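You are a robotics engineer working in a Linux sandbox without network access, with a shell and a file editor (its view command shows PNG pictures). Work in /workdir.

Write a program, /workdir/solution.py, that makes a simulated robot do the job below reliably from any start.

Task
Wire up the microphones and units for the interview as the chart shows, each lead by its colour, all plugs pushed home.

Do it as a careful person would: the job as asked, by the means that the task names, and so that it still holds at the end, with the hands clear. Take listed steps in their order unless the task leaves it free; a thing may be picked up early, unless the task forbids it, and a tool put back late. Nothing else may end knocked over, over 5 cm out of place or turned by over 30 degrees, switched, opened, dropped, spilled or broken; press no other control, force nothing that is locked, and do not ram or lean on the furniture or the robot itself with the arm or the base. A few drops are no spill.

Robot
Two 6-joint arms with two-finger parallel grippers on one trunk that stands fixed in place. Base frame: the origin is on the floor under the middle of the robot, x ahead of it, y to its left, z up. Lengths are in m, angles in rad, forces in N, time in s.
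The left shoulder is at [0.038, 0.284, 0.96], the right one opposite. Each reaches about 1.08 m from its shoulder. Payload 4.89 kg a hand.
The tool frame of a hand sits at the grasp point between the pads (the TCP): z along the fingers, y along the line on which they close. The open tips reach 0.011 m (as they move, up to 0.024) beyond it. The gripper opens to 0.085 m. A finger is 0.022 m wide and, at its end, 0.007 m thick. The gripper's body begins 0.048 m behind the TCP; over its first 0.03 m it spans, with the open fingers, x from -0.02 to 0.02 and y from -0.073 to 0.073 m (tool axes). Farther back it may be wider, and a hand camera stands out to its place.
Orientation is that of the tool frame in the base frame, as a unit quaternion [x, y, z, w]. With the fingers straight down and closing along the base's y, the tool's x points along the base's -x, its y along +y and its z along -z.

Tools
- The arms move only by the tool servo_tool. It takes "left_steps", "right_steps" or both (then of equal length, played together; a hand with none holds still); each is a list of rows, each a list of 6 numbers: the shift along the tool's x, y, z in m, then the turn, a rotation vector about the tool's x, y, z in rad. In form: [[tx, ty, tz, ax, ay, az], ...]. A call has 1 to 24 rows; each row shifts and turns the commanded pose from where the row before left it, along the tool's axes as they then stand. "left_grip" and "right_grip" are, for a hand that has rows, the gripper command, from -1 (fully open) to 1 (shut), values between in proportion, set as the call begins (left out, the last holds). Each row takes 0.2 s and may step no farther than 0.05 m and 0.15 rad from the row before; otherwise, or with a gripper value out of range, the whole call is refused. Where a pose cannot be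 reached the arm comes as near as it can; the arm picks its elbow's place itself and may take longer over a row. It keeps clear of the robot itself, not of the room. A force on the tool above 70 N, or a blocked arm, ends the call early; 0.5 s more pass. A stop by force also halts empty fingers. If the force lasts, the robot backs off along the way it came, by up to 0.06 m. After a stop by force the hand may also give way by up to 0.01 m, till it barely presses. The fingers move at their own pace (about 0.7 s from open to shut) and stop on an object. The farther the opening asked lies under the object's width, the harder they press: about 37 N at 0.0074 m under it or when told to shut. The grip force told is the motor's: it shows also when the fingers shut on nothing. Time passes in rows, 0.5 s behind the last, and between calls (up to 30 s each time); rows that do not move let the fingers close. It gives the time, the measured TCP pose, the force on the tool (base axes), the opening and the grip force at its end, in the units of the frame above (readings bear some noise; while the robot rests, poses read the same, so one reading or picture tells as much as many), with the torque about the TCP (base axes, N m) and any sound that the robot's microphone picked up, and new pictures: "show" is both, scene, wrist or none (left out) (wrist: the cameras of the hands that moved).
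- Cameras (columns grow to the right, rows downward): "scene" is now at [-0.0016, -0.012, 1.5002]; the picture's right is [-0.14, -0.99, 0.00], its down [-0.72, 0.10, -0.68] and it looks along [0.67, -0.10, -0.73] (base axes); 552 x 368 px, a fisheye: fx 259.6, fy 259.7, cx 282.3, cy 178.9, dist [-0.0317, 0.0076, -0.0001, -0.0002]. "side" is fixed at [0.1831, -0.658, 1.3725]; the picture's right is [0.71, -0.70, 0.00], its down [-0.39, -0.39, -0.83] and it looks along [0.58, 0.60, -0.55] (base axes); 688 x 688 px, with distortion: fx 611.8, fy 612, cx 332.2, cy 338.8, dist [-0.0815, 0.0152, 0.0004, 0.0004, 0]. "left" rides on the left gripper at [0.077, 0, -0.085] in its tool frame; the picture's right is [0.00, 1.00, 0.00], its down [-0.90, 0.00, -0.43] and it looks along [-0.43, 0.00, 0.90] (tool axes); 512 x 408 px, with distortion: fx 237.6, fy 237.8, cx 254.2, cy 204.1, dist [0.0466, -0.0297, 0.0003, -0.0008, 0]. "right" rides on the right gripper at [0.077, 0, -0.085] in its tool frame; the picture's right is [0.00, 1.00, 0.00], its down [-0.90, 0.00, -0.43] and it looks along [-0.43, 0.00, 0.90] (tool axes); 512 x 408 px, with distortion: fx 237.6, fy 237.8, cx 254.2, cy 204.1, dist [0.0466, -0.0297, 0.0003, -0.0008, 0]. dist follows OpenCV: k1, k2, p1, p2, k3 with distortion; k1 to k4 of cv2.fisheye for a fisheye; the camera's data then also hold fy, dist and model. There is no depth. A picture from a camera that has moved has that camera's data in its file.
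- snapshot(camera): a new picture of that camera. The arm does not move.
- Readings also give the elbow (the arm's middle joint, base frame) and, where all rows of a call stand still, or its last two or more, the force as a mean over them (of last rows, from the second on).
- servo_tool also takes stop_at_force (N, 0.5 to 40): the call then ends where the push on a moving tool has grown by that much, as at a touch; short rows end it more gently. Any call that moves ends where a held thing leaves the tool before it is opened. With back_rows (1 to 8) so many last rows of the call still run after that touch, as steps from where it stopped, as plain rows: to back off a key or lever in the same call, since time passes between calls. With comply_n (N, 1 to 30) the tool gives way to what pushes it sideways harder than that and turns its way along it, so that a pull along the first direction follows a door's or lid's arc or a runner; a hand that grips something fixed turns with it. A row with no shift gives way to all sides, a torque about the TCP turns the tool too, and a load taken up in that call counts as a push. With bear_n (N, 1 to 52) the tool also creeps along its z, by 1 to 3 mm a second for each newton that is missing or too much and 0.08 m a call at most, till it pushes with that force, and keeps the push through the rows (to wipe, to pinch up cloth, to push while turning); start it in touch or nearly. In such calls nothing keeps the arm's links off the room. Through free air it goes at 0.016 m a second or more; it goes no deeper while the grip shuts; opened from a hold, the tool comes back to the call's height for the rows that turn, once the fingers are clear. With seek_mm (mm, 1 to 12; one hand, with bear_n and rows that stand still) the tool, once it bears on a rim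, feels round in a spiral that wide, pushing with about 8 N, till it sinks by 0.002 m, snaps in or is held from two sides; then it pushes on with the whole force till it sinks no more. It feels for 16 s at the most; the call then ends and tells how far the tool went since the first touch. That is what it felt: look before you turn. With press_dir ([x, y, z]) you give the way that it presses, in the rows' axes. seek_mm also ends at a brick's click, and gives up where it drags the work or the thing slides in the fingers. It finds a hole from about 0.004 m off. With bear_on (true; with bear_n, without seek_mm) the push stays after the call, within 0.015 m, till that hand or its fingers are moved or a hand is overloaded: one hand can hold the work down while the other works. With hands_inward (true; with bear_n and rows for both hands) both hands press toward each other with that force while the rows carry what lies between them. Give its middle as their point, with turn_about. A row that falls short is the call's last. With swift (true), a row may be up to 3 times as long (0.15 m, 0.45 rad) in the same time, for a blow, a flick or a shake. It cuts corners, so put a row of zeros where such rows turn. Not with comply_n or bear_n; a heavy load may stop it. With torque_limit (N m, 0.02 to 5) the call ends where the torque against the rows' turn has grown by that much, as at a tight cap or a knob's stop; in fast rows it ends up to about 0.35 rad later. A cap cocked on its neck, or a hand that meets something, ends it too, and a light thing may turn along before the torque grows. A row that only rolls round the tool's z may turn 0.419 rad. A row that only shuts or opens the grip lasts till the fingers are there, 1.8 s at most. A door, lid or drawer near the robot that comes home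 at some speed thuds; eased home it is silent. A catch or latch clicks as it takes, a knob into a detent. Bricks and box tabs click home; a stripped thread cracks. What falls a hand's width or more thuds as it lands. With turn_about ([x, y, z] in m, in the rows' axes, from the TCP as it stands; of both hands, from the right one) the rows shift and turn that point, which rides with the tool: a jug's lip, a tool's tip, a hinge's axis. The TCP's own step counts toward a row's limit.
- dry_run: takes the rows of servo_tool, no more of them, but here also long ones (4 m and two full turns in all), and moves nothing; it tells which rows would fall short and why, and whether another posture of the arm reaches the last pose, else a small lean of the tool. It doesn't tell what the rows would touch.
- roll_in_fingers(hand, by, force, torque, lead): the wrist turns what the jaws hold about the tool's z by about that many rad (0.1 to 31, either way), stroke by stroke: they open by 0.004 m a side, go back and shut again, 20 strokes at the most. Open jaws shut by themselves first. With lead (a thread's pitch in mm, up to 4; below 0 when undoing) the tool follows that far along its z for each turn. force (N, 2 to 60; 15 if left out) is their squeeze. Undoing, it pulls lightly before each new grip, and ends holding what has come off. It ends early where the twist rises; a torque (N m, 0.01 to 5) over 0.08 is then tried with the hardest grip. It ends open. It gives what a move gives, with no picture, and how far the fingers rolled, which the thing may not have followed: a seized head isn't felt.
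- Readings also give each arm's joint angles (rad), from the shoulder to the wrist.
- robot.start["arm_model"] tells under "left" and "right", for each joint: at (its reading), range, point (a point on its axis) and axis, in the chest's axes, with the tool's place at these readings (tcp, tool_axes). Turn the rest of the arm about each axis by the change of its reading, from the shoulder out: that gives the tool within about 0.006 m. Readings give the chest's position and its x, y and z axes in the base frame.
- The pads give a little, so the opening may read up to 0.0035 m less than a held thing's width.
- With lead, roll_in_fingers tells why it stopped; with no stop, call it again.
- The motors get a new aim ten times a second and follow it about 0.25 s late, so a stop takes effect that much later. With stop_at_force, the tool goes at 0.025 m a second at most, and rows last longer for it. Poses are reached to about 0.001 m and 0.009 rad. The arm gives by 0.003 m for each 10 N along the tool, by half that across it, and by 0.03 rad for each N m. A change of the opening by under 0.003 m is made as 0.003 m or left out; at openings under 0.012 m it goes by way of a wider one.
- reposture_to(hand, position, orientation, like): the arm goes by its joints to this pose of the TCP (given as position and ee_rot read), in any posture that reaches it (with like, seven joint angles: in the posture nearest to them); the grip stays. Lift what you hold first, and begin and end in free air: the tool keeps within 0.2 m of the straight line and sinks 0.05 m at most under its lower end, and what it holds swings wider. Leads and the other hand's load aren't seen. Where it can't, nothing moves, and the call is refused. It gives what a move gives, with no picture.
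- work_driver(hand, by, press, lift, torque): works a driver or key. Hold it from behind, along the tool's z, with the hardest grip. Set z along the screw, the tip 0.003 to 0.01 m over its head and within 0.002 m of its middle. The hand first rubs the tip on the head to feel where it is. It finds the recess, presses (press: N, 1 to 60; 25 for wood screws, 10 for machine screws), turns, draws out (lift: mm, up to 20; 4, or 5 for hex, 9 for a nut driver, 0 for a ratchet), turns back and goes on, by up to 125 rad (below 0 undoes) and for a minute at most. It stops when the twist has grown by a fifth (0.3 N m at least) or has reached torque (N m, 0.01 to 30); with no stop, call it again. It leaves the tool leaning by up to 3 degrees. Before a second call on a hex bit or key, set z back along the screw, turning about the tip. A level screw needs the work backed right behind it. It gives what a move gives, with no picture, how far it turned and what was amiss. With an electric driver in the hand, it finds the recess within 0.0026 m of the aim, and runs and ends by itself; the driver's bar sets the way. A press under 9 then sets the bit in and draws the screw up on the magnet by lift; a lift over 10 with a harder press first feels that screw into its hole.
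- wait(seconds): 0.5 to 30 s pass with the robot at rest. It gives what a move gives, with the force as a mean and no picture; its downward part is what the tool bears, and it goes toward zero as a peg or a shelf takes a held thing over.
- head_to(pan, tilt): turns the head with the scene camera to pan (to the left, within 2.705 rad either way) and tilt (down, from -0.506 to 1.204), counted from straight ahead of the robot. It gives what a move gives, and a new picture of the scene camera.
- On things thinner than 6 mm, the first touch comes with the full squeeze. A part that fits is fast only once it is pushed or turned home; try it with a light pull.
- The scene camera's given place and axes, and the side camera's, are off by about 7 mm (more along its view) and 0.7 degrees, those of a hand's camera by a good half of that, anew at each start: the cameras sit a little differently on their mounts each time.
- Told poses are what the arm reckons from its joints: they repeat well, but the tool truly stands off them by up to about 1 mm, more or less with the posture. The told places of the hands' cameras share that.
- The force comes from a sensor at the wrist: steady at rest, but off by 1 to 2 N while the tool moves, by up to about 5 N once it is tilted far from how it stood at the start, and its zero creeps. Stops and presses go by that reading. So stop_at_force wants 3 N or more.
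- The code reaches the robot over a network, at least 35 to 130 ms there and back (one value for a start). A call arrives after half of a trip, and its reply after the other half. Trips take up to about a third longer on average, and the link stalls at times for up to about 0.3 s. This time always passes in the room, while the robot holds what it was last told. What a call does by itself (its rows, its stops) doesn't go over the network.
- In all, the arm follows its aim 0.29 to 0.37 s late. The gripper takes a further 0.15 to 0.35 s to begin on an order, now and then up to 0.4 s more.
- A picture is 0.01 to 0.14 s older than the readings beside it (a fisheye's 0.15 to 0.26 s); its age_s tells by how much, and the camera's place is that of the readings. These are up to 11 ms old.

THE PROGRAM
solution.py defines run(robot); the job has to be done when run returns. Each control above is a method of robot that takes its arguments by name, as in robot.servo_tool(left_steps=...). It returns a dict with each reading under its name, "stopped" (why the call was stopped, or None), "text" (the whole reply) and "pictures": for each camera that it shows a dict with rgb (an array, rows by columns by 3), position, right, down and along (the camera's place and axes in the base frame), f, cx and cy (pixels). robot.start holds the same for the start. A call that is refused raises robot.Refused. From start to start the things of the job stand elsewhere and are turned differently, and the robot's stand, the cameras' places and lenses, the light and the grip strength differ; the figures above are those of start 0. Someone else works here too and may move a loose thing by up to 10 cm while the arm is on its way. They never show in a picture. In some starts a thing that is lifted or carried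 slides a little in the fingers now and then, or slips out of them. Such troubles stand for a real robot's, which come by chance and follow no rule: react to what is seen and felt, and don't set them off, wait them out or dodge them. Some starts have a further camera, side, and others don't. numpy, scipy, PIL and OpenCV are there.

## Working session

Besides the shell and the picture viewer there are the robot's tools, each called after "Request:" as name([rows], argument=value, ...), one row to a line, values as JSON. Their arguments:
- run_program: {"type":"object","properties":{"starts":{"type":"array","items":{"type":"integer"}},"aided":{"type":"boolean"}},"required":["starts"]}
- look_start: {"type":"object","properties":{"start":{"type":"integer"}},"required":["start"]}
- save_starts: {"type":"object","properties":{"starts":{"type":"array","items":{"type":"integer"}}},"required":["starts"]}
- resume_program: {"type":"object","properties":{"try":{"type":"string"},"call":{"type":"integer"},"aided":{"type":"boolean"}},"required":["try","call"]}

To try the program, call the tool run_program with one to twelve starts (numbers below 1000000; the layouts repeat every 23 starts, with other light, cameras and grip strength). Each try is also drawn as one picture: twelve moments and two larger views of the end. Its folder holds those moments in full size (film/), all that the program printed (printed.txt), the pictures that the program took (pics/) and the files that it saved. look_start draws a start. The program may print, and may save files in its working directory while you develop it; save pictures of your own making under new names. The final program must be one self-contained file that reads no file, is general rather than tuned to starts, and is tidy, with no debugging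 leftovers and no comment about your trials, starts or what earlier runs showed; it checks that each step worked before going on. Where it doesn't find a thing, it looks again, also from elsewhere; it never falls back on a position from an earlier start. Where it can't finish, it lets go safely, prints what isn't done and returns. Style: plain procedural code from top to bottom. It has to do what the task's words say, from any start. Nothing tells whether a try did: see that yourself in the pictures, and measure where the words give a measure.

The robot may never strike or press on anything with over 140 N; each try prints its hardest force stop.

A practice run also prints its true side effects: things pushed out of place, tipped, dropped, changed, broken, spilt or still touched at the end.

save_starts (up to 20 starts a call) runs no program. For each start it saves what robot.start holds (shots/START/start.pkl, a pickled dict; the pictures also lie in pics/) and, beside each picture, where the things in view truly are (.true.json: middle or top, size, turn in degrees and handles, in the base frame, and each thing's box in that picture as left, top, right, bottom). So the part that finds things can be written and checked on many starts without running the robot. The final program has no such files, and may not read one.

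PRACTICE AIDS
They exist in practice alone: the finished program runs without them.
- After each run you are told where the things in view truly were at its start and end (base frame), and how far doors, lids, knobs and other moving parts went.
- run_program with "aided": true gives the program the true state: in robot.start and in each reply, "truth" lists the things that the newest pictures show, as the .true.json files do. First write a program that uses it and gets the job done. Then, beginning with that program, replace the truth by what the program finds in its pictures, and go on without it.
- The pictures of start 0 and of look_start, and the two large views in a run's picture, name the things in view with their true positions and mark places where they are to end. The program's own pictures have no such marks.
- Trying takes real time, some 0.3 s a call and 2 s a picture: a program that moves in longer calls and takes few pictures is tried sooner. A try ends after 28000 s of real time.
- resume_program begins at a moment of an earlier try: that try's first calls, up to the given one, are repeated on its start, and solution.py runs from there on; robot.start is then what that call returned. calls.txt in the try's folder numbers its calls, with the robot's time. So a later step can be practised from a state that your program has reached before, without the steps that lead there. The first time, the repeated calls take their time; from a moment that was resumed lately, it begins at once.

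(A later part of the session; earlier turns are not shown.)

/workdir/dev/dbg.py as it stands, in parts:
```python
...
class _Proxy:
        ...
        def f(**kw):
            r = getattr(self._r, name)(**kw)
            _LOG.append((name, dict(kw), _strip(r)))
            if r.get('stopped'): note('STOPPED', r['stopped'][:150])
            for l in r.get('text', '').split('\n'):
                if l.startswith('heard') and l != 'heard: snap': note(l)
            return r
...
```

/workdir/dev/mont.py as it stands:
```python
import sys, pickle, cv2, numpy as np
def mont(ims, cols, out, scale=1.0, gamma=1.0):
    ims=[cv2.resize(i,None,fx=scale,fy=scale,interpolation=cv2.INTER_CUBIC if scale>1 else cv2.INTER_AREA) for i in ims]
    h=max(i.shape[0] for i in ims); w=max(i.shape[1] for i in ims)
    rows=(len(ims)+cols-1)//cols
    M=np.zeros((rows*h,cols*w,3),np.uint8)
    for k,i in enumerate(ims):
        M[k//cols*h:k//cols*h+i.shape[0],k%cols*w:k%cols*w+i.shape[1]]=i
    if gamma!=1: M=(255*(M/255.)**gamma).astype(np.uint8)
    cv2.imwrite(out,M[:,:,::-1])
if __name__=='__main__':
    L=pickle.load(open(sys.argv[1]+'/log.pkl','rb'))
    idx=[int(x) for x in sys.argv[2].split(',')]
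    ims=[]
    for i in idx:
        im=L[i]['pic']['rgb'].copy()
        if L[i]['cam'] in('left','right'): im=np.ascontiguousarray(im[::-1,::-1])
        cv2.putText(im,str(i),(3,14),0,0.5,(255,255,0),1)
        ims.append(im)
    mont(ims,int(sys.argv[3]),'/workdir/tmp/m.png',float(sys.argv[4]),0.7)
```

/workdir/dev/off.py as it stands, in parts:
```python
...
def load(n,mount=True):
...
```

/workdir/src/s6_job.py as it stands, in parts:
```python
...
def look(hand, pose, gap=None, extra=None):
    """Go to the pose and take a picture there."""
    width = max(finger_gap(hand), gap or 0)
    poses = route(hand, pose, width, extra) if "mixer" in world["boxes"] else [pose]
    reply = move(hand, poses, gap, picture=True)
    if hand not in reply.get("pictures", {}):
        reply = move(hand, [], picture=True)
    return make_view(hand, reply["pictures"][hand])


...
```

View /workdir/tmp/m.png

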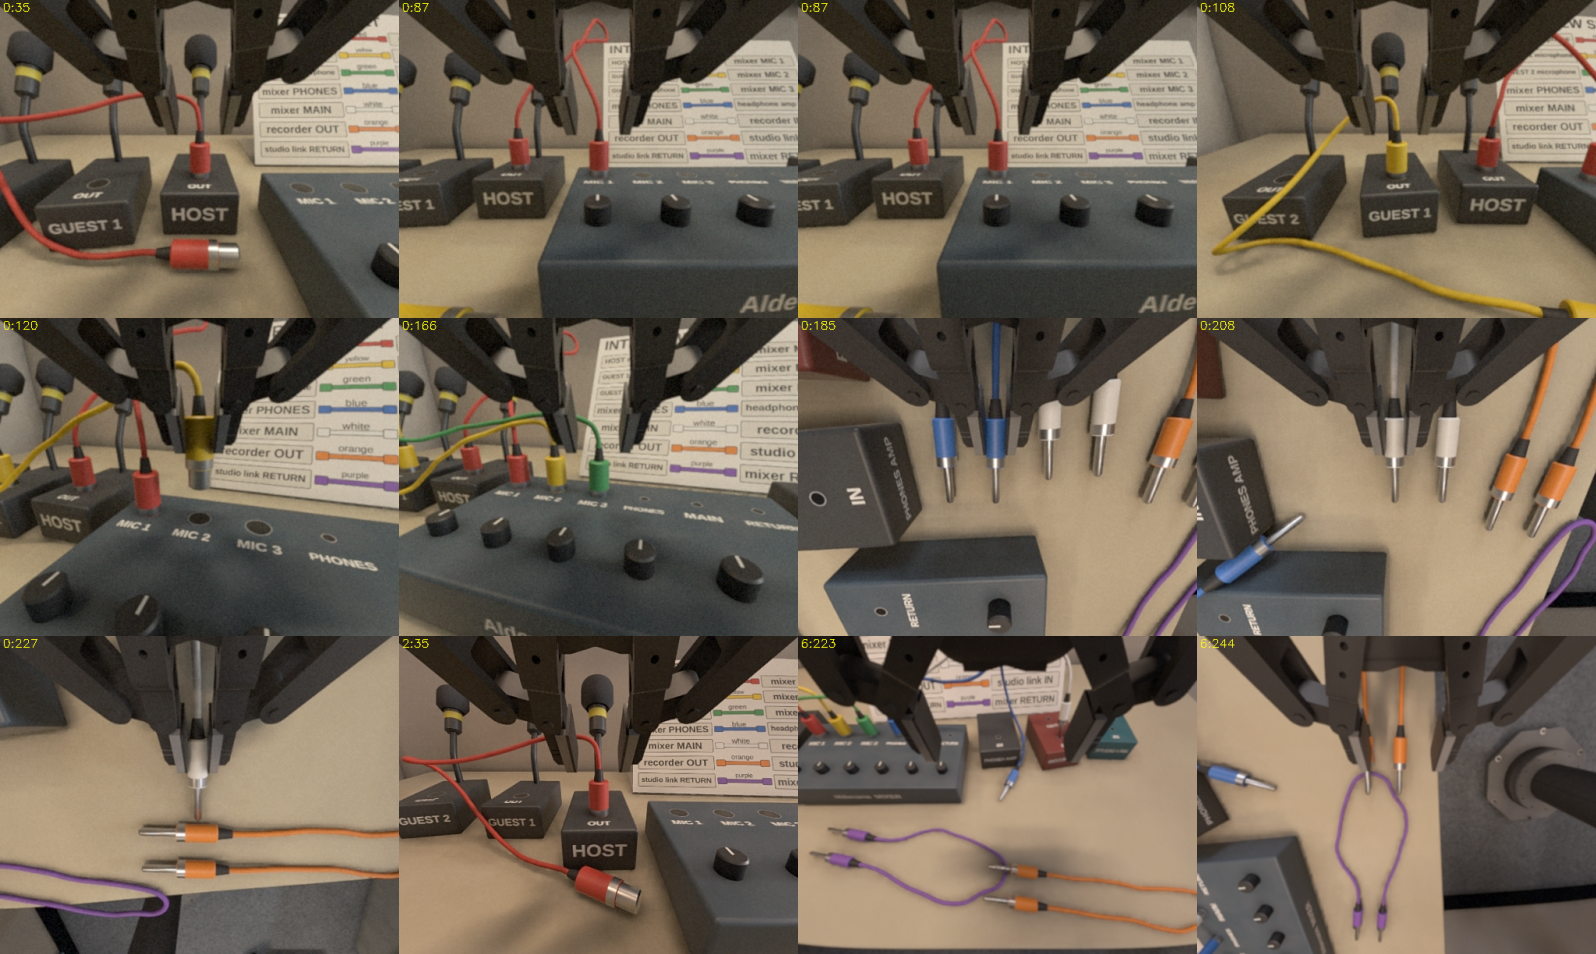

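```bash
cd /workdir; cat > dev/rl.py <<'E'
import pickle,glob,cv2,numpy as np
def runlog(run,rgb=True):
    L=pickle.load(open(f'/workdir/runs/{run}/log.pkl','rb'))
    nums=sorted({int(f.split('/')[-1].split('_')[0]) for f in glob.glob(f'/workdir/runs/{run}/pics/*.png')})
    k=0
    for name,kw,r in L:
        if r.get('pictures'):
            for cam,p in r['pictures'].items():
                p['file']=f'/workdir/runs/{run}/pics/{nums[k]:03d}_{cam}.png'
                if rgb: p['rgb']=np.ascontiguousarray(cv2.imread(p['file'])[:,:,::-1])
            k+=1
    assert k==len(nums),(k,len(nums))
    return L
E
cat > dev/pv.py <<'E'
# usage: pv.py cols scale [crop=r0,r1,c0,c1] 010_start0:12,13- ...  (nearest picture at or after the call; 'N-' = at or before)
import sys,glob,cv2,numpy as np
from mont import mont
from rl import runlog
ims=[];crop=None
for a in sys.argv[3:]:
    if a.startswith('crop='): crop=[int(x) for x in a[5:].split(',')]; continue
    r,ii=a.split(':')
    if '_' in r and 'start' not in r: r=r.replace('_','_start')
    L=runlog(r,False)
    fs={i:list(e[2]['pictures'].values())[0]['file'] for i,e in enumerate(L) if e[2].get('pictures')}
    for i in ii.split(','):
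        k=max(x for x in fs if x<=int(i[:-1])) if i.endswith('-') else min(x for x in fs if x>=int(i))
        im=cv2.imread(fs[k])[:,:,::-1]
        if 'scene' not in fs[k] and 'side' not in fs[k]: im=im[::-1,::-1]
        if crop: im=im[crop[0]:crop[1],crop[2]:crop[3]]
        im=np.ascontiguousarray(im); cv2.putText(im,f"{r.split('start')[1]}:{k}",(3,14),0,0.5,(255,255,0),1); ims.append(im)
mont(ims,int(sys.argv[1]),'/workdir/tmp/m.png',float(sys.argv[2]),0.75)
E
sed -n '/^\[224 451/,/^\[252/p' runs/010_start0/printed.txt | cut -c1-150; echo; grep -h "try 0 0\|seated\|socket (" runs/010_start[2356]/printed.txt | cut -d']' -f2- | paste -s -d' ' | sed 's/socket/\n/g' | cut -c1-170; python3 dev/pv.py 4 0.78 010_0:229,232,254,163 010_7:250,254,267,233
```

```text
[224 451s] plugs [(array([ 0.776, -0.3  ,  0.749]), array([-0.82,  0.58,  0.  ]), True, 0.63)]
[224 451s] plan [ 0.776 -0.3    0.749] ('link', 'IN') [31.  0.] [0, 0.0238] 0.92
[225 456s] close look [-2.7  0.2  0. ] [0.028 0.037 0.   ] 0.9956106820276808 True
[227 459s] touch -0.9 [-2.2, 0.5, 6.6]
[230 463s] grip 0.0141 [-0.8, 0.7, 1.0] (array([ 0.0164, -0.    ,  0.034 ]), array([ 0.8601, -0.    ,  0.5102]))
[232 468s] socket ('link', 'IN') yaw 0 [-0.5 -0.9  0. ] 0.89
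[234 472s] try 0 0 depth 1.3 [0.5, -1.3, 9.1]
[237 476s] try 2.2 0 depth 1.3 [0.6, -0.9, 9.2]
[240 479s] try -2.2 0 depth 6.7 [1.5, -1.3, -0.1]
[241 482s] push 4 off [-1.1 -0.2 16.2] [-0.5 -2.7  0.1] [2.3, -0.5, 31.0] [0.15, -0.53, 0.18] False
[242 483s] push 11 off [-0.8 -0.8 -3.1] [-0.3 -1.3  0.1] [6.7, -0.5, 11.4] [0.16, -0.27, 0.19] False
[243 484s] push 18 off [-0.4 -0.7 -4.6] [-0.4 -2.   0. ] [3.6, -1.3, 20.1] [0.17, -0.36, 0.16] False
[244 486s] push 25 off [  0.   -0.4 -10.9] [-0.3 -2.1  0.1] [4.4, -0.6, 20.7] [0.13, -0.45, 0.11] False
[245 487s] push 32 off [  0.1  -0.5 -11. ] [-0.3 -2.5  0.2] [6.2, -1.5, 33.8] [0.24, -0.41, 0.19] False
[246 488s] push 39 off [  0.3  -0.4 -11. ] [-0.3 -2.9  0.3] [5.7, -1.3, 46.7] [0.27, -0.44, 0.21] False
[247 490s] seated off [ -1.   -0.5 -10.9] [6.8, -1.8, -1.9]
[250 495s] STOPPED stopped in row 5 (right hand): the force on the tool passed its limit at 80 N (the readings are from after the stop); the commanded
[252 500s] --- orange [('link', 'IN')]

 
 ('host', 'OUT') yaw 0 [-0.5 -0.9  0. ] 0.82  try 0 0 depth 5.4 [1.1, -1.5, 3.2]  seated off [1.2 0.  1.2] [2.6, -1.8, 0.4]  
 ('guest 1', 'OUT') yaw 0 [ 0.2 -0.4  0. ] 0.79  try 0 0 depth 3.6 [-1.7, -1.2, 5.4]  seated off [ 0.2 -0.3  1.3] [0.8, -0.5, 0.4]  
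 ('mixer', 'MIC 2') yaw 0 [ 0.6 -0.4  0. ] 0.81  try 0 0 depth 3.5 [-1.7, 0.0, 7.3]  seated off [0.4 0.2 0.3] [0.5, -0.9, 2.1]  
 ('guest 2', 'OUT') yaw 0 [ 0.6 -0.2  0. ] 0.66  try 0 0 depth 4.1 [-1.2, 0.1, 3.2]  seated off [0.  0.4 0.2] [-1.0, -0.4, -0.4]  
 ('mixer', 'MIC 3') yaw 15 [-0.1 -0.5  0. ] 0.78  try 0 0 depth 6.7 [1.8, -0.8, 2.2]  seated off [0.6 0.5 0.2] [2.5, -0.9, 3.2]  
 ('mixer', 'PHONES') yaw 0 [-0.3  0.1  0. ] 0.91  try 0 0 depth 7.8 [-2.4, 0.5, 0.5]  seated off [ 0.2 -0.6 -2.2] [-1.9, 0.7, 3.7]  
 ('mixer', 'MAIN') yaw 0 [-0.6  0.4  0. ] 0.9  try 0 0 depth 7.6 [-1.8, 0.7, 0.2]  seated off [ 0.5 -0.7 -2.6] [-2.5, -2.0, 2.6] CPU 110.97592518 END 599.8 seated 7  
 ('host', 'OUT') yaw 0 [ 0.3 -0.9  0. ] 0.71  try 0 0 depth 6.8 [-2.3, 4.9, 1.2]  seated off [-0.5 -0.1  0.8] [-2.6, 4.3, 1.6]  
 ('mixer', 'MIC 1') yaw 0 [1.8 0.2 0. ] 0.52  try 0 0 depth 5.0 [-0.8, 7.6, 2.9]  seated off [-0.1  0.   0.6] [-1.1, 8.4, 2.0]  
 ('guest 1', 'OUT') yaw 0 [ 0.2 -0.1  0. ] 0.75  try 0 0 depth 5.2 [-1.7, 6.8, 4.5]  seated off [-0.1  0.6 -0.6] [0.2, 4.7, 2.3]  
 ('mixer', 'MIC 2') yaw 30 [0.8 0.3 0. ] 0.86  try 0 0 depth 5.0 [-0.5, 5.7, 4.5]  seated off [ 0.6  0.3 -0.5] [0.4, 5.5, 1.6]  
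 ('guest 2', 'OUT') yaw 0 [-0.5 -0.1  0. ] 0.65  try 0 0 depth 5.1 [-2.6, 5.6, 3.3]  seated off [-0.3  0.2 -0.4] [-0.1, 4.8, 1.5]  
 ('mixer', 'MIC 3') yaw 30 [0.8 0.2 0. ] 0.86  try 0 0 depth 4.8 [-3.4, 6.2, 4.1]  seated off [-0.1  0.1  0.2] [-3.0, 4.5, -0.4]  
 ('mixer', 'PHONES') yaw 0 [1.2 0.2 0. ] 0.9  try 0 0 depth 8.4 [0.8, -1.3, 0.4]  seated off [-1.2  0.8 -2.9] [-3.2, -1.3, 4.9]  
 ('mixer', 'MAIN') yaw 0 [0.7 0.1 0. ] 0.93  try 0 0 depth 8.6 [0.9, -2.1, 0.7]  seated off [-1.3  1.  -2.3] [-3.5, -1.6, 3.1]  
 ('recorder', 'OUT') yaw 0 [ 1.3 -1.3  0. ] 0.9  try 0 0 depth 7.7 [0.7, -1.4, 1.2]  seated off [-1.4  0.6 -2.7] [-2.7, -0.8, 3.4]  
 ('link', 'IN') yaw 0 [ 0.8 -0.2  0. ] 0.95  try 0 0 depth 7.1 [0.6, -1.9, 1.5]  seated off [-0.6  0.8 -5.4] [-0.1, -0.9, 3.4]  
 ('link', 'RETURN') yaw 0 None 0.0  
 ('link', 'RETURN') yaw 0 [ 5.7 -3.3  0. ] 0.32  
 ('link', 'RETURN') yaw -75 [ 0.6 -0.9  0. ] 0.47  try 0 0 depth 7.1 [-0.9, 1.4, 0.3]  seated off [-0.7 -0.2 -8.3] [-4.1, -0.6, 2.3] CPU 73.09558545 END 594.5 seated 10  
 ('host', 'OUT') yaw 0 [-0.2 -1.1  0. ] 0.75  try 0 0 depth 5.6 [-1.7, 3.6, 3.3]  seated off [-0.   0.5  1.3] [0.9, 3.3, 2.1]  
 ('guest 1', 'OUT') yaw 0 [-0. -1.  0.] 0.8  try 0 0 depth 4.0 [-2.0, 2.1, 8.3]  seated off [ 0.  -0.   0.5] [-0.1, 3.2, 2.7]  
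 ('mixer', 'MIC 2') yaw 0 [ 1.2 -0.3  0. ] 0.81  try 0 0 depth 3.5 [-0.5, 1.7, 7.4]  seated off [0.2 0.4 1.4] [0.7, 0.3, 3.0]  
 ('guest 2', 'OUT') yaw 0 [ 0.7 -0.6  0. ] 0.78  try 0 0 depth 3.3 [-1.2, 2.5, 8.5]  seated off [-0.2  0.2  1.4] [1.6, 3.0, 3.4]  
 ('mixer', 'MIC 3') yaw 15 [ 0.5 -0.3  0. ] 0.76  try 0 0 depth 3.4 [-1.0, 3.9, 6.2]  seated off [0.8 0.4 0.6] [0.6, 2.6, 3.4]  
 ('mixer', 'PHONES') yaw 0 [-0.3 -0.3  0. ] 0.95  try 0 0 depth 8.7 [-0.2, 1.7, -1.9]  seated off [-0.3  0.1 -1.4] [-3.0, 1.6, 0.9]  
 ('mixer', 'MAIN') yaw 0 [-0.9 -0.4  0. ] 0.94  try 0 0 depth 8.4 [0.5, 1.9, -2.4]  seated off [ 0.2  0.3 -1.8] [1.0, 4.9, 0.6]  
 ('recorder', 'IN') yaw 0 [-1.1  0.3  0. ] 0.94  try 0 0 depth 7.6 [-0.8, 2.4, -1.8]  seated off [ 0.4  0.2 -3.1] [-0.5, 4.0, -1.5]  
 ('recorder', 'OUT') yaw -75 [-0.9 -0.3  0. ] 0.98  try 0 0 depth 7.2 [-2.5, 2.5, -0.6]  seated off [-0.1 -0.1 -3. ] [-0.5, 2.4, -0.6]  
 ('link', 'IN') yaw 0 [-1.   0.2  0. ] 0.92  try 0 0 depth 0.6 [-2.7, 3.4, 10.6]  seated off [-0.5  0.5 -7.3] [5.8, 5.2, -2.7]  
 ('link', 'RETURN') yaw 0 [-2.4  2.5  0. ] 0.34  
 ('link', 'RETURN') yaw 0 [-2.2  2.4  0. ] 0.32  
 ('link', 'RETURN') yaw 0 [1.8 2.1 0. ] 0.3  
 ('link', 'RETURN') yaw 0 [0.7 2.5 0. ] 0.3  
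 ('link', 'RETURN') yaw 0 [-0.8  2.2  0. ] 0.29  
 ('link', 'RETURN') yaw 0 [2.  2.8 0. ] 0.3 CPU 74.610045654 END 642.8 seated 10  
 ('host', 'OUT') yaw 0 [-0.1 -0.9  0. ] 0.83  try 0 0 depth 6.7 [-2.7, -2.5, 2.7]  seated off [-0.6 -0.4  1. ] [-3.7, -1.6, 3.6]  
 ('mixer', 'MIC 1') yaw 0 [-0.4 -0.5  0. ] 0.89  try 0 0 depth 5.5 [-0.7, 2.1, 5.3]  seated off [0.3 0.1 1.9] [-0.3, 0.6, 4.9]  
 ('guest 1', 'OUT') yaw 0 [0.1 0.2 0. ] 0.84  try 0 0 depth 5.8 [-0.7, -3.0, 5.2]  seated off [-0.2 -0.5  1.1] [1.7, -2.3, 2.3]  
 ('mixer', 'MIC 2') yaw 15 [-0.2 -0.2  0. ] 0.9  try 0 0 depth 3.1 [0.1, -0.6, 7.6]  seated off [-0.2 -0.6  0.8] [-1.3, -1.8, 2.7]  
 ('guest 2', 'OUT') yaw 0 [-0.1  0.   0. ] 0.77  try 0 0 depth 3.8 [-0.9, 0.6, 7.0]  seated off [ 0.1 -0.2  0.7] [0.2, -0.6, 2.9]  
 ('mixer', 'MIC 3') yaw 15 [-0.3 -0.4  0. ] 0.68  try 0 0 depth 4.0 [0.1, -0.7, 5.1]  seated off [-0.2 -0.4  0.8] [1.1, -1.7, 0.5]  
 ('mixer', 'PHONES') yaw 0 [0.3 0.1 0. ] 0.86  try 0 0 depth 8.3 [2.1, -2.6, 1.5]  seated off [ 0.  -0.9 -2. ] [2.6, -2.1, 4.2]  
 ('mixer', 'MAIN') yaw 0 [ 0.3 -0.1  0. ] 0.83  try 0 0 depth 7.7 [1.4, -4.5, 1.0]  seated off [ 0.6 -0.5 -1.8] [0.8, -5.2, 3.5]  
 ('recorder', 'IN') yaw 0 [-0.3  0.2  0. ] 0.64  try 0 0 depth 2.4 [0.1, -1.9, 9.2]  seated off [-3.9 -0.6  0.6] [-8.3, -1.8, 5.1]  
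 ('recorder', 'IN') yaw 0 [ 0.6 -0.5  0. ] 0.66  try 0 0 depth 7.9 [1.5, -5.0, 1.6]  seated off [ 2.9 -0.7 -5.1] [8.1, -3.1, 4.5]  
 ('recorder', 'OUT') yaw -60 [0.8 0.1 0. ] 0.79  try 0 0 depth 7.8 [-2.3, -2.8, 2.7]  seated off [ 0.5 -1.  -3.3] [1.5, -4.8, 3.6]  
 ('link', 'RETURN') yaw 0 [0.6 0.1 0. ] 0.85  try 0 0 depth 8.1 [1.4, -5.0, 2.2]  seated off [ 0.6 -0.6 -6.2] [3.1, -3.1, 4.4]  
 ('mixer', 'RETURN') yaw 0 [1.  0.3 0. ] 0.56  try 0 0 depth 9.4 [2.5, -5.7, 1.9]  seated off [ 0.4 -0.9 -2.8] [3.4, -6.5, 5.6] CPU 66.334181007 END 541.1 seated 12
```

View /workdir/tmp/m.png

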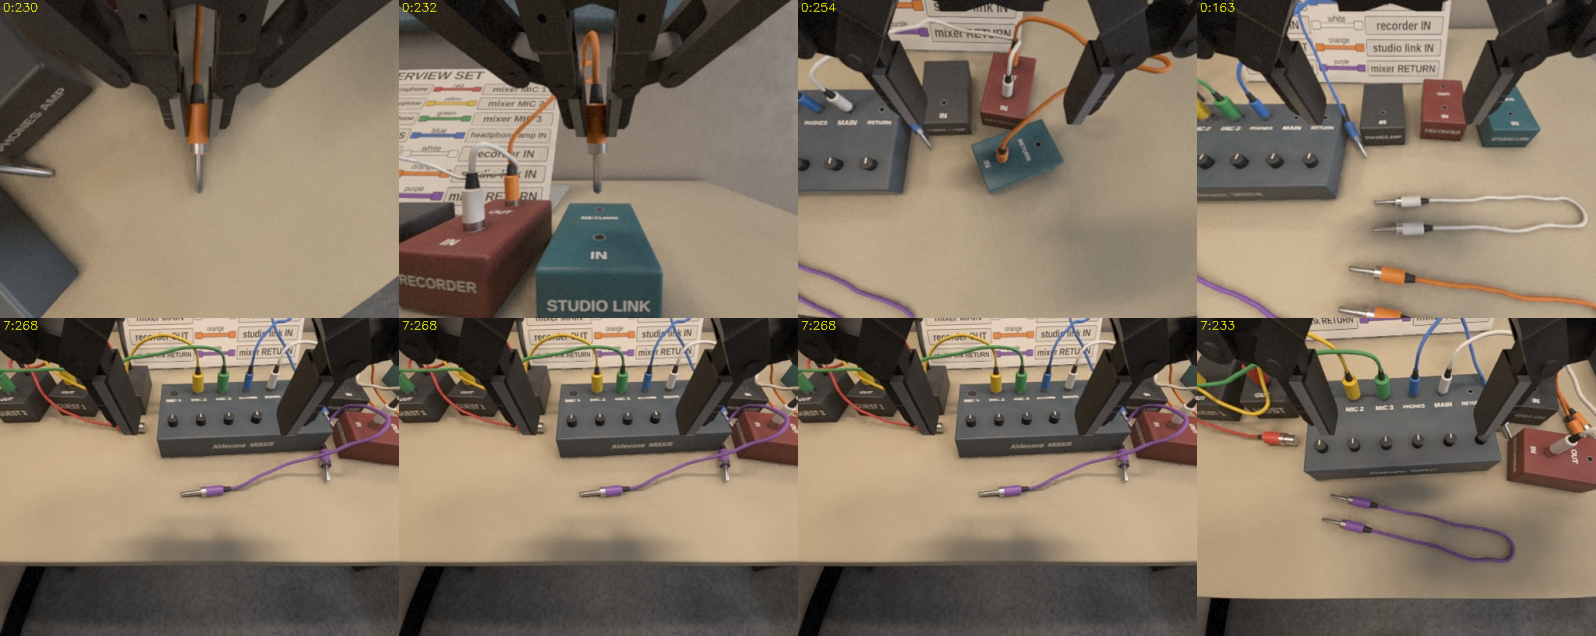

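```bash
cd /workdir && wc -l src/*.py dev/*.py && cat src/s1_basics.py
```

```text
  186 src/s1_basics.py
   95 src/s2_camera.py
  169 src/s3_boxes.py
  175 src/s4_plugs.py
  197 src/s5_plan.py
  265 src/s6_job.py
   11 dev/ba0.py
   70 dev/base.py
    9 dev/build.py
   68 dev/cam0.py
   32 dev/dbg.py
   20 dev/e1.py
   22 dev/e2.py
   36 dev/e3.py
   44 dev/e4.py
   34 dev/e5.py
   36 dev/e6.py
   17 dev/g1.py
   18 dev/g2.py
   18 dev/g3.py
   41 dev/g4.py
   12 dev/mm.py
   20 dev/mont.py
   37 dev/off.py
   18 dev/pv.py
   13 dev/rl.py
    8 dev/t1.py
   16 dev/t10.py
   14 dev/t11.py
   20 dev/t12.py
   17 dev/t2.py
   13 dev/t3.py
   21 dev/t4.py
    8 dev/t5.py
   26 dev/t6.py
   21 dev/t7.py
   27 dev/t8.py
   23 dev/t9.py
 1877 total
"""Wire up the interview set: seven leads, fourteen plugs, one plug at a time."""
import cv2
import numpy as np
from scipy.optimize import least_squares
from scipy.spatial.transform import Rotation

# The wiring chart: colour, kind of plug, working hand and the two sockets (box, label).
CHART = [
    ("red", "mic", "left", [("host", "OUT"), ("mixer", "MIC 1")]),
    ("yellow", "mic", "left", [("guest 1", "OUT"), ("mixer", "MIC 2")]),
    ("green", "mic", "left", [("guest 2", "OUT"), ("mixer", "MIC 3")]),
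    ("blue", "jack", "right", [("mixer", "PHONES"), ("amp", "IN")]),
    ("white", "jack", "right", [("mixer", "MAIN"), ("recorder", "IN")]),
    ("orange", "jack", "right", [("recorder", "OUT"), ("link", "IN")]),
    ("purple", "jack", "right", [("link", "RETURN"), ("mixer", "RETURN")]),
]

# A plug is told by its shoulder (where barrel meets nose) and its direction (toward the tip).
PLUGS = {
    "mic": {"radius": 0.0097, "barrel": 0.0338, "nose": 0.0148, "nose_radius": 0.0078},
    "jack": {"radius": 0.0069, "barrel": 0.0328, "nose": 0.0288, "nose_radius": 0.0028},
}
RING, CONE = 0.007, 0.0117  # lengths of the metal ring at the barrel's front and of the black cone behind it
MIDDLE = 0.020  # from the shoulder back to the middle of the coloured part
CORD_RADIUS = 0.00225

# Boxes in their own frame: x toward the back, y to the left, from the middle of the top.
BOX_HEIGHT = 0.044
MIXER_LABELS = ["MIC 1", "MIC 2", "MIC 3", "PHONES", "MAIN", "RETURN"]
MIXER_SOCKETS = {label: (0.0415, 0.110 - 0.044 * i) for i, label in enumerate(MIXER_LABELS)}
MIXER_KNOBS = [(x - 0.080, y) for x, y in MIXER_SOCKETS.values()]
FRONT, REAR = (-0.021, 0.0), (0.033, 0.0)
SOCKETS = {
    "mixer": MIXER_SOCKETS,
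    "host": {"OUT": FRONT},
    "guest 1": {"OUT": FRONT},
    "guest 2": {"OUT": FRONT},
    "amp": {"IN": FRONT},
    "recorder": {"IN": FRONT, "OUT": REAR},
    "link": {"IN": FRONT, "RETURN": REAR},
}
MICROPHONES = ["host", "guest 1", "guest 2"]
UNITS = ["amp", "recorder", "link"]

SIDE = {"left": 1, "right": -1}
OTHER = {"left": "right", "right": "left"}
UP = np.array([0.0, 0.0, 1.0])
CAMERA_AT = np.array([0.077, 0.0, -0.085])
CAMERA_LOOKS = np.array([-0.43, 0.0, 0.903])
WIDE_OPEN = 0.085

# What is known during the job; run() fills it.
world = {}


# ---------------------------------------------------------------- geometry

def unit(v):
    v = np.asarray(v, float)
    return v / np.maximum(np.linalg.norm(v, axis=-1, keepdims=True), 1e-9)


def turn(vector):
    return Rotation.from_rotvec(vector).as_matrix()


def angle_between(R0, R1):
    return float(np.arccos(np.clip((np.trace(R0.T @ R1) - 1) / 2, -1, 1)))


def tool(yaw=0.0, pitch=0.0):
    """Fingers down and camera toward the robot, then leant forward by pitch and turned by yaw."""
    return turn([0, 0, yaw]) @ turn([0, -pitch, 0]) @ np.diag([-1.0, 1.0, -1.0])


def half_size(box):
    return np.array([0.073, 0.132] if box == "mixer" else [0.054, 0.033])


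def on_box(place, local, z):
    """The base-frame point of a spot on a box that stands at place = (x, y, yaw)."""
    x, y, yaw = place
    local = np.asarray(local, float)
    c, s = np.cos(yaw), np.sin(yaw)
    return np.stack([x + c * local[..., 0] - s * local[..., 1],
                     y + s * local[..., 0] + c * local[..., 1],
                     np.full(local.shape[:-1], z)], -1)


def block(xs, ys, zs):
    return np.array([[x, y, z] for x in xs for y in ys for z in zs], float)


def gripper_pieces(gap):
    """The hand as convex pieces (their eight corners in the tool frame), fingers first."""
    g = gap / 2
    dz = np.sqrt(0.0575 ** 2 - (g - 0.0057) ** 2) - 0.0575
    finger = [
        block((-0.011, 0.011), (g, g + 0.007), (dz - 0.013, dz + 0.024)),
        block((-0.007, 0.007), (g + 0.007, g + 0.013), (dz - 0.020, dz + 0.017)),
        block((-0.0135, 0.0135), (g + 0.002, g + 0.032), (dz - 0.033, dz - 0.018)),
    ]
    for half, near, far in ((0.0135, (g + 0.026, dz - 0.027), (0.059, -0.075)),
                            (0.0195, (g + 0.0075, dz - 0.014), (0.0132, -0.0775))):
        finger.append(np.array([[x, y + w, z] for x in (-half, half) for w in (-0.007, 0.007)
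                                for y, z in (near, far)]))
    camera = [(0.0625, -0.096), (0.090, -0.083), (0.072, -0.117), (0.100, -0.105)]
    return finger + [piece * [1, -1, 1] for piece in finger] + [
        block((-0.02, 0.02), (-0.043, 0.043), (-0.10, -0.048)),
        block((-0.053, -0.032), (-0.019, 0.019), (-0.122, -0.083)),
        block((0.037, 0.07), (-0.018, 0.018), (-0.124, -0.108)),
        np.array([[x, y, z] for x, z in camera for y in (-0.018, 0.018)]),
    ]


def arm_joints(hand, p, R):
    """Joint angles for tool poses (arrays of them), the wrist's points, and which poses are reached."""
    if hand == "left":
        p, R = p * [1, -1, 1], R * np.outer([1, -1, 1], [1, -1, 1])
    z = R[..., 2]
    outer = p - 0.242 * z - [0.06, -0.42, 0.96]
    reach = np.maximum(np.hypot(outer[..., 0], outer[..., 1]), 0.135)
    q1 = np.arctan2(outer[..., 1], outer[..., 0]) - np.arcsin(0.134 / reach)
    radial = np.stack([np.cos(q1), np.sin(q1), 0 * q1], -1)
    normal = np.cross(UP, radial)
    q6 = np.arccos(np.clip((z * normal).sum(-1), -1, 1))
    phi = np.arctan2((z * radial).sum(-1), z[..., 2]) % (2 * np.pi) - np.pi / 2
    link = np.sin(phi)[..., None] * radial + np.cos(phi)[..., None] * UP
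    inner = outer - 0.1 * link
    far, high = (inner * radial).sum(-1), inner[..., 2]
    cosine = (far ** 2 + high ** 2 - 0.425 ** 2 - 0.392 ** 2) / (2 * 0.425 * 0.392)
    q4 = np.arccos(np.clip(cosine, -1, 1))
    q2 = np.arctan2(far, high) - np.arctan2(0.392 * np.sin(q4), 0.425 + 0.392 * np.cos(q4))
    q5 = q2 + q4 - phi + np.pi / 2
    q7 = np.arctan2((link * R[..., 1]).sum(-1), -(link * R[..., 0]).sum(-1))
    reached = (q4 > 0.25) & (q4 < 2.7) & (np.abs(q7) < 2.93) & (np.abs(q6 - np.pi / 2) < 1.2)
    wrist = np.stack([outer, inner, inner - 0.134 * normal], -2) + [0.06, -0.42, 0.96]
    if hand == "left":
        wrist = wrist * [1, -1, 1]
    return np.stack([q1, q2, q4, q5, q6, q7], -1), wrist, reached


# ---------------------------------------------------------------- motion

def measured_pose(hand):
    reading = world["reading"]
    return (np.array(reading[hand + "_position"], float),
            Rotation.from_quat(reading[hand + "_ee_rot"]).as_matrix())


def finger_gap(hand):
    return world["reading"][hand + "_finger_gap"]


def rows_between(start, end, step, twist):
    (p0, R0), (p1, R1) = start, end
    w = Rotation.from_matrix(R0.T @ R1).as_rotvec()
    n = int(max(1, np.ceil(np.linalg.norm(p1 - p0) / step), np.ceil(np.linalg.norm(w) / twist)))
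    return [[float(v) for v in np.r_[(R0 @ turn(w * i / n)).T @ (p1 - p0), w] / n] for i in range(n)]


def move(hand, poses, gap=None, step=0.045, twist=0.14, rest=0, picture=False, **options):
    """Lead one hand through the poses; give the last reply. After a stop the aim is the measured pose."""
    rows = []
    for pose in poses:
        rows += rows_between(world["aim"][hand], pose, step, twist)
        world["aim"][hand] = pose
    rows += [[0.0] * 6] * max(rest, 2 * picture)
    if gap is not None:
        options[hand + "_grip"] = float(np.clip(1 - 2 * gap / WIDE_OPEN, -1, 1))
    for first in range(0, len(rows), 24):
        options[hand + "_steps"] = rows[first:first + 24]
        if picture and first + 24 >= len(rows):
            options["show"] = "wrist"
        reply = world["reading"] = world["robot"].servo_tool(**options)
        if reply["stopped"]:
            world["aim"][hand] = measured_pose(hand)
            break
    return reply


def camera_pose(target, distance, yaw=0.0, pitch=0.0):
    """The tool pose whose camera looks at the target from that distance."""
    R = tool(yaw, pitch)
    return np.asarray(target, float) - R @ (CAMERA_AT + distance * CAMERA_LOOKS), R
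```

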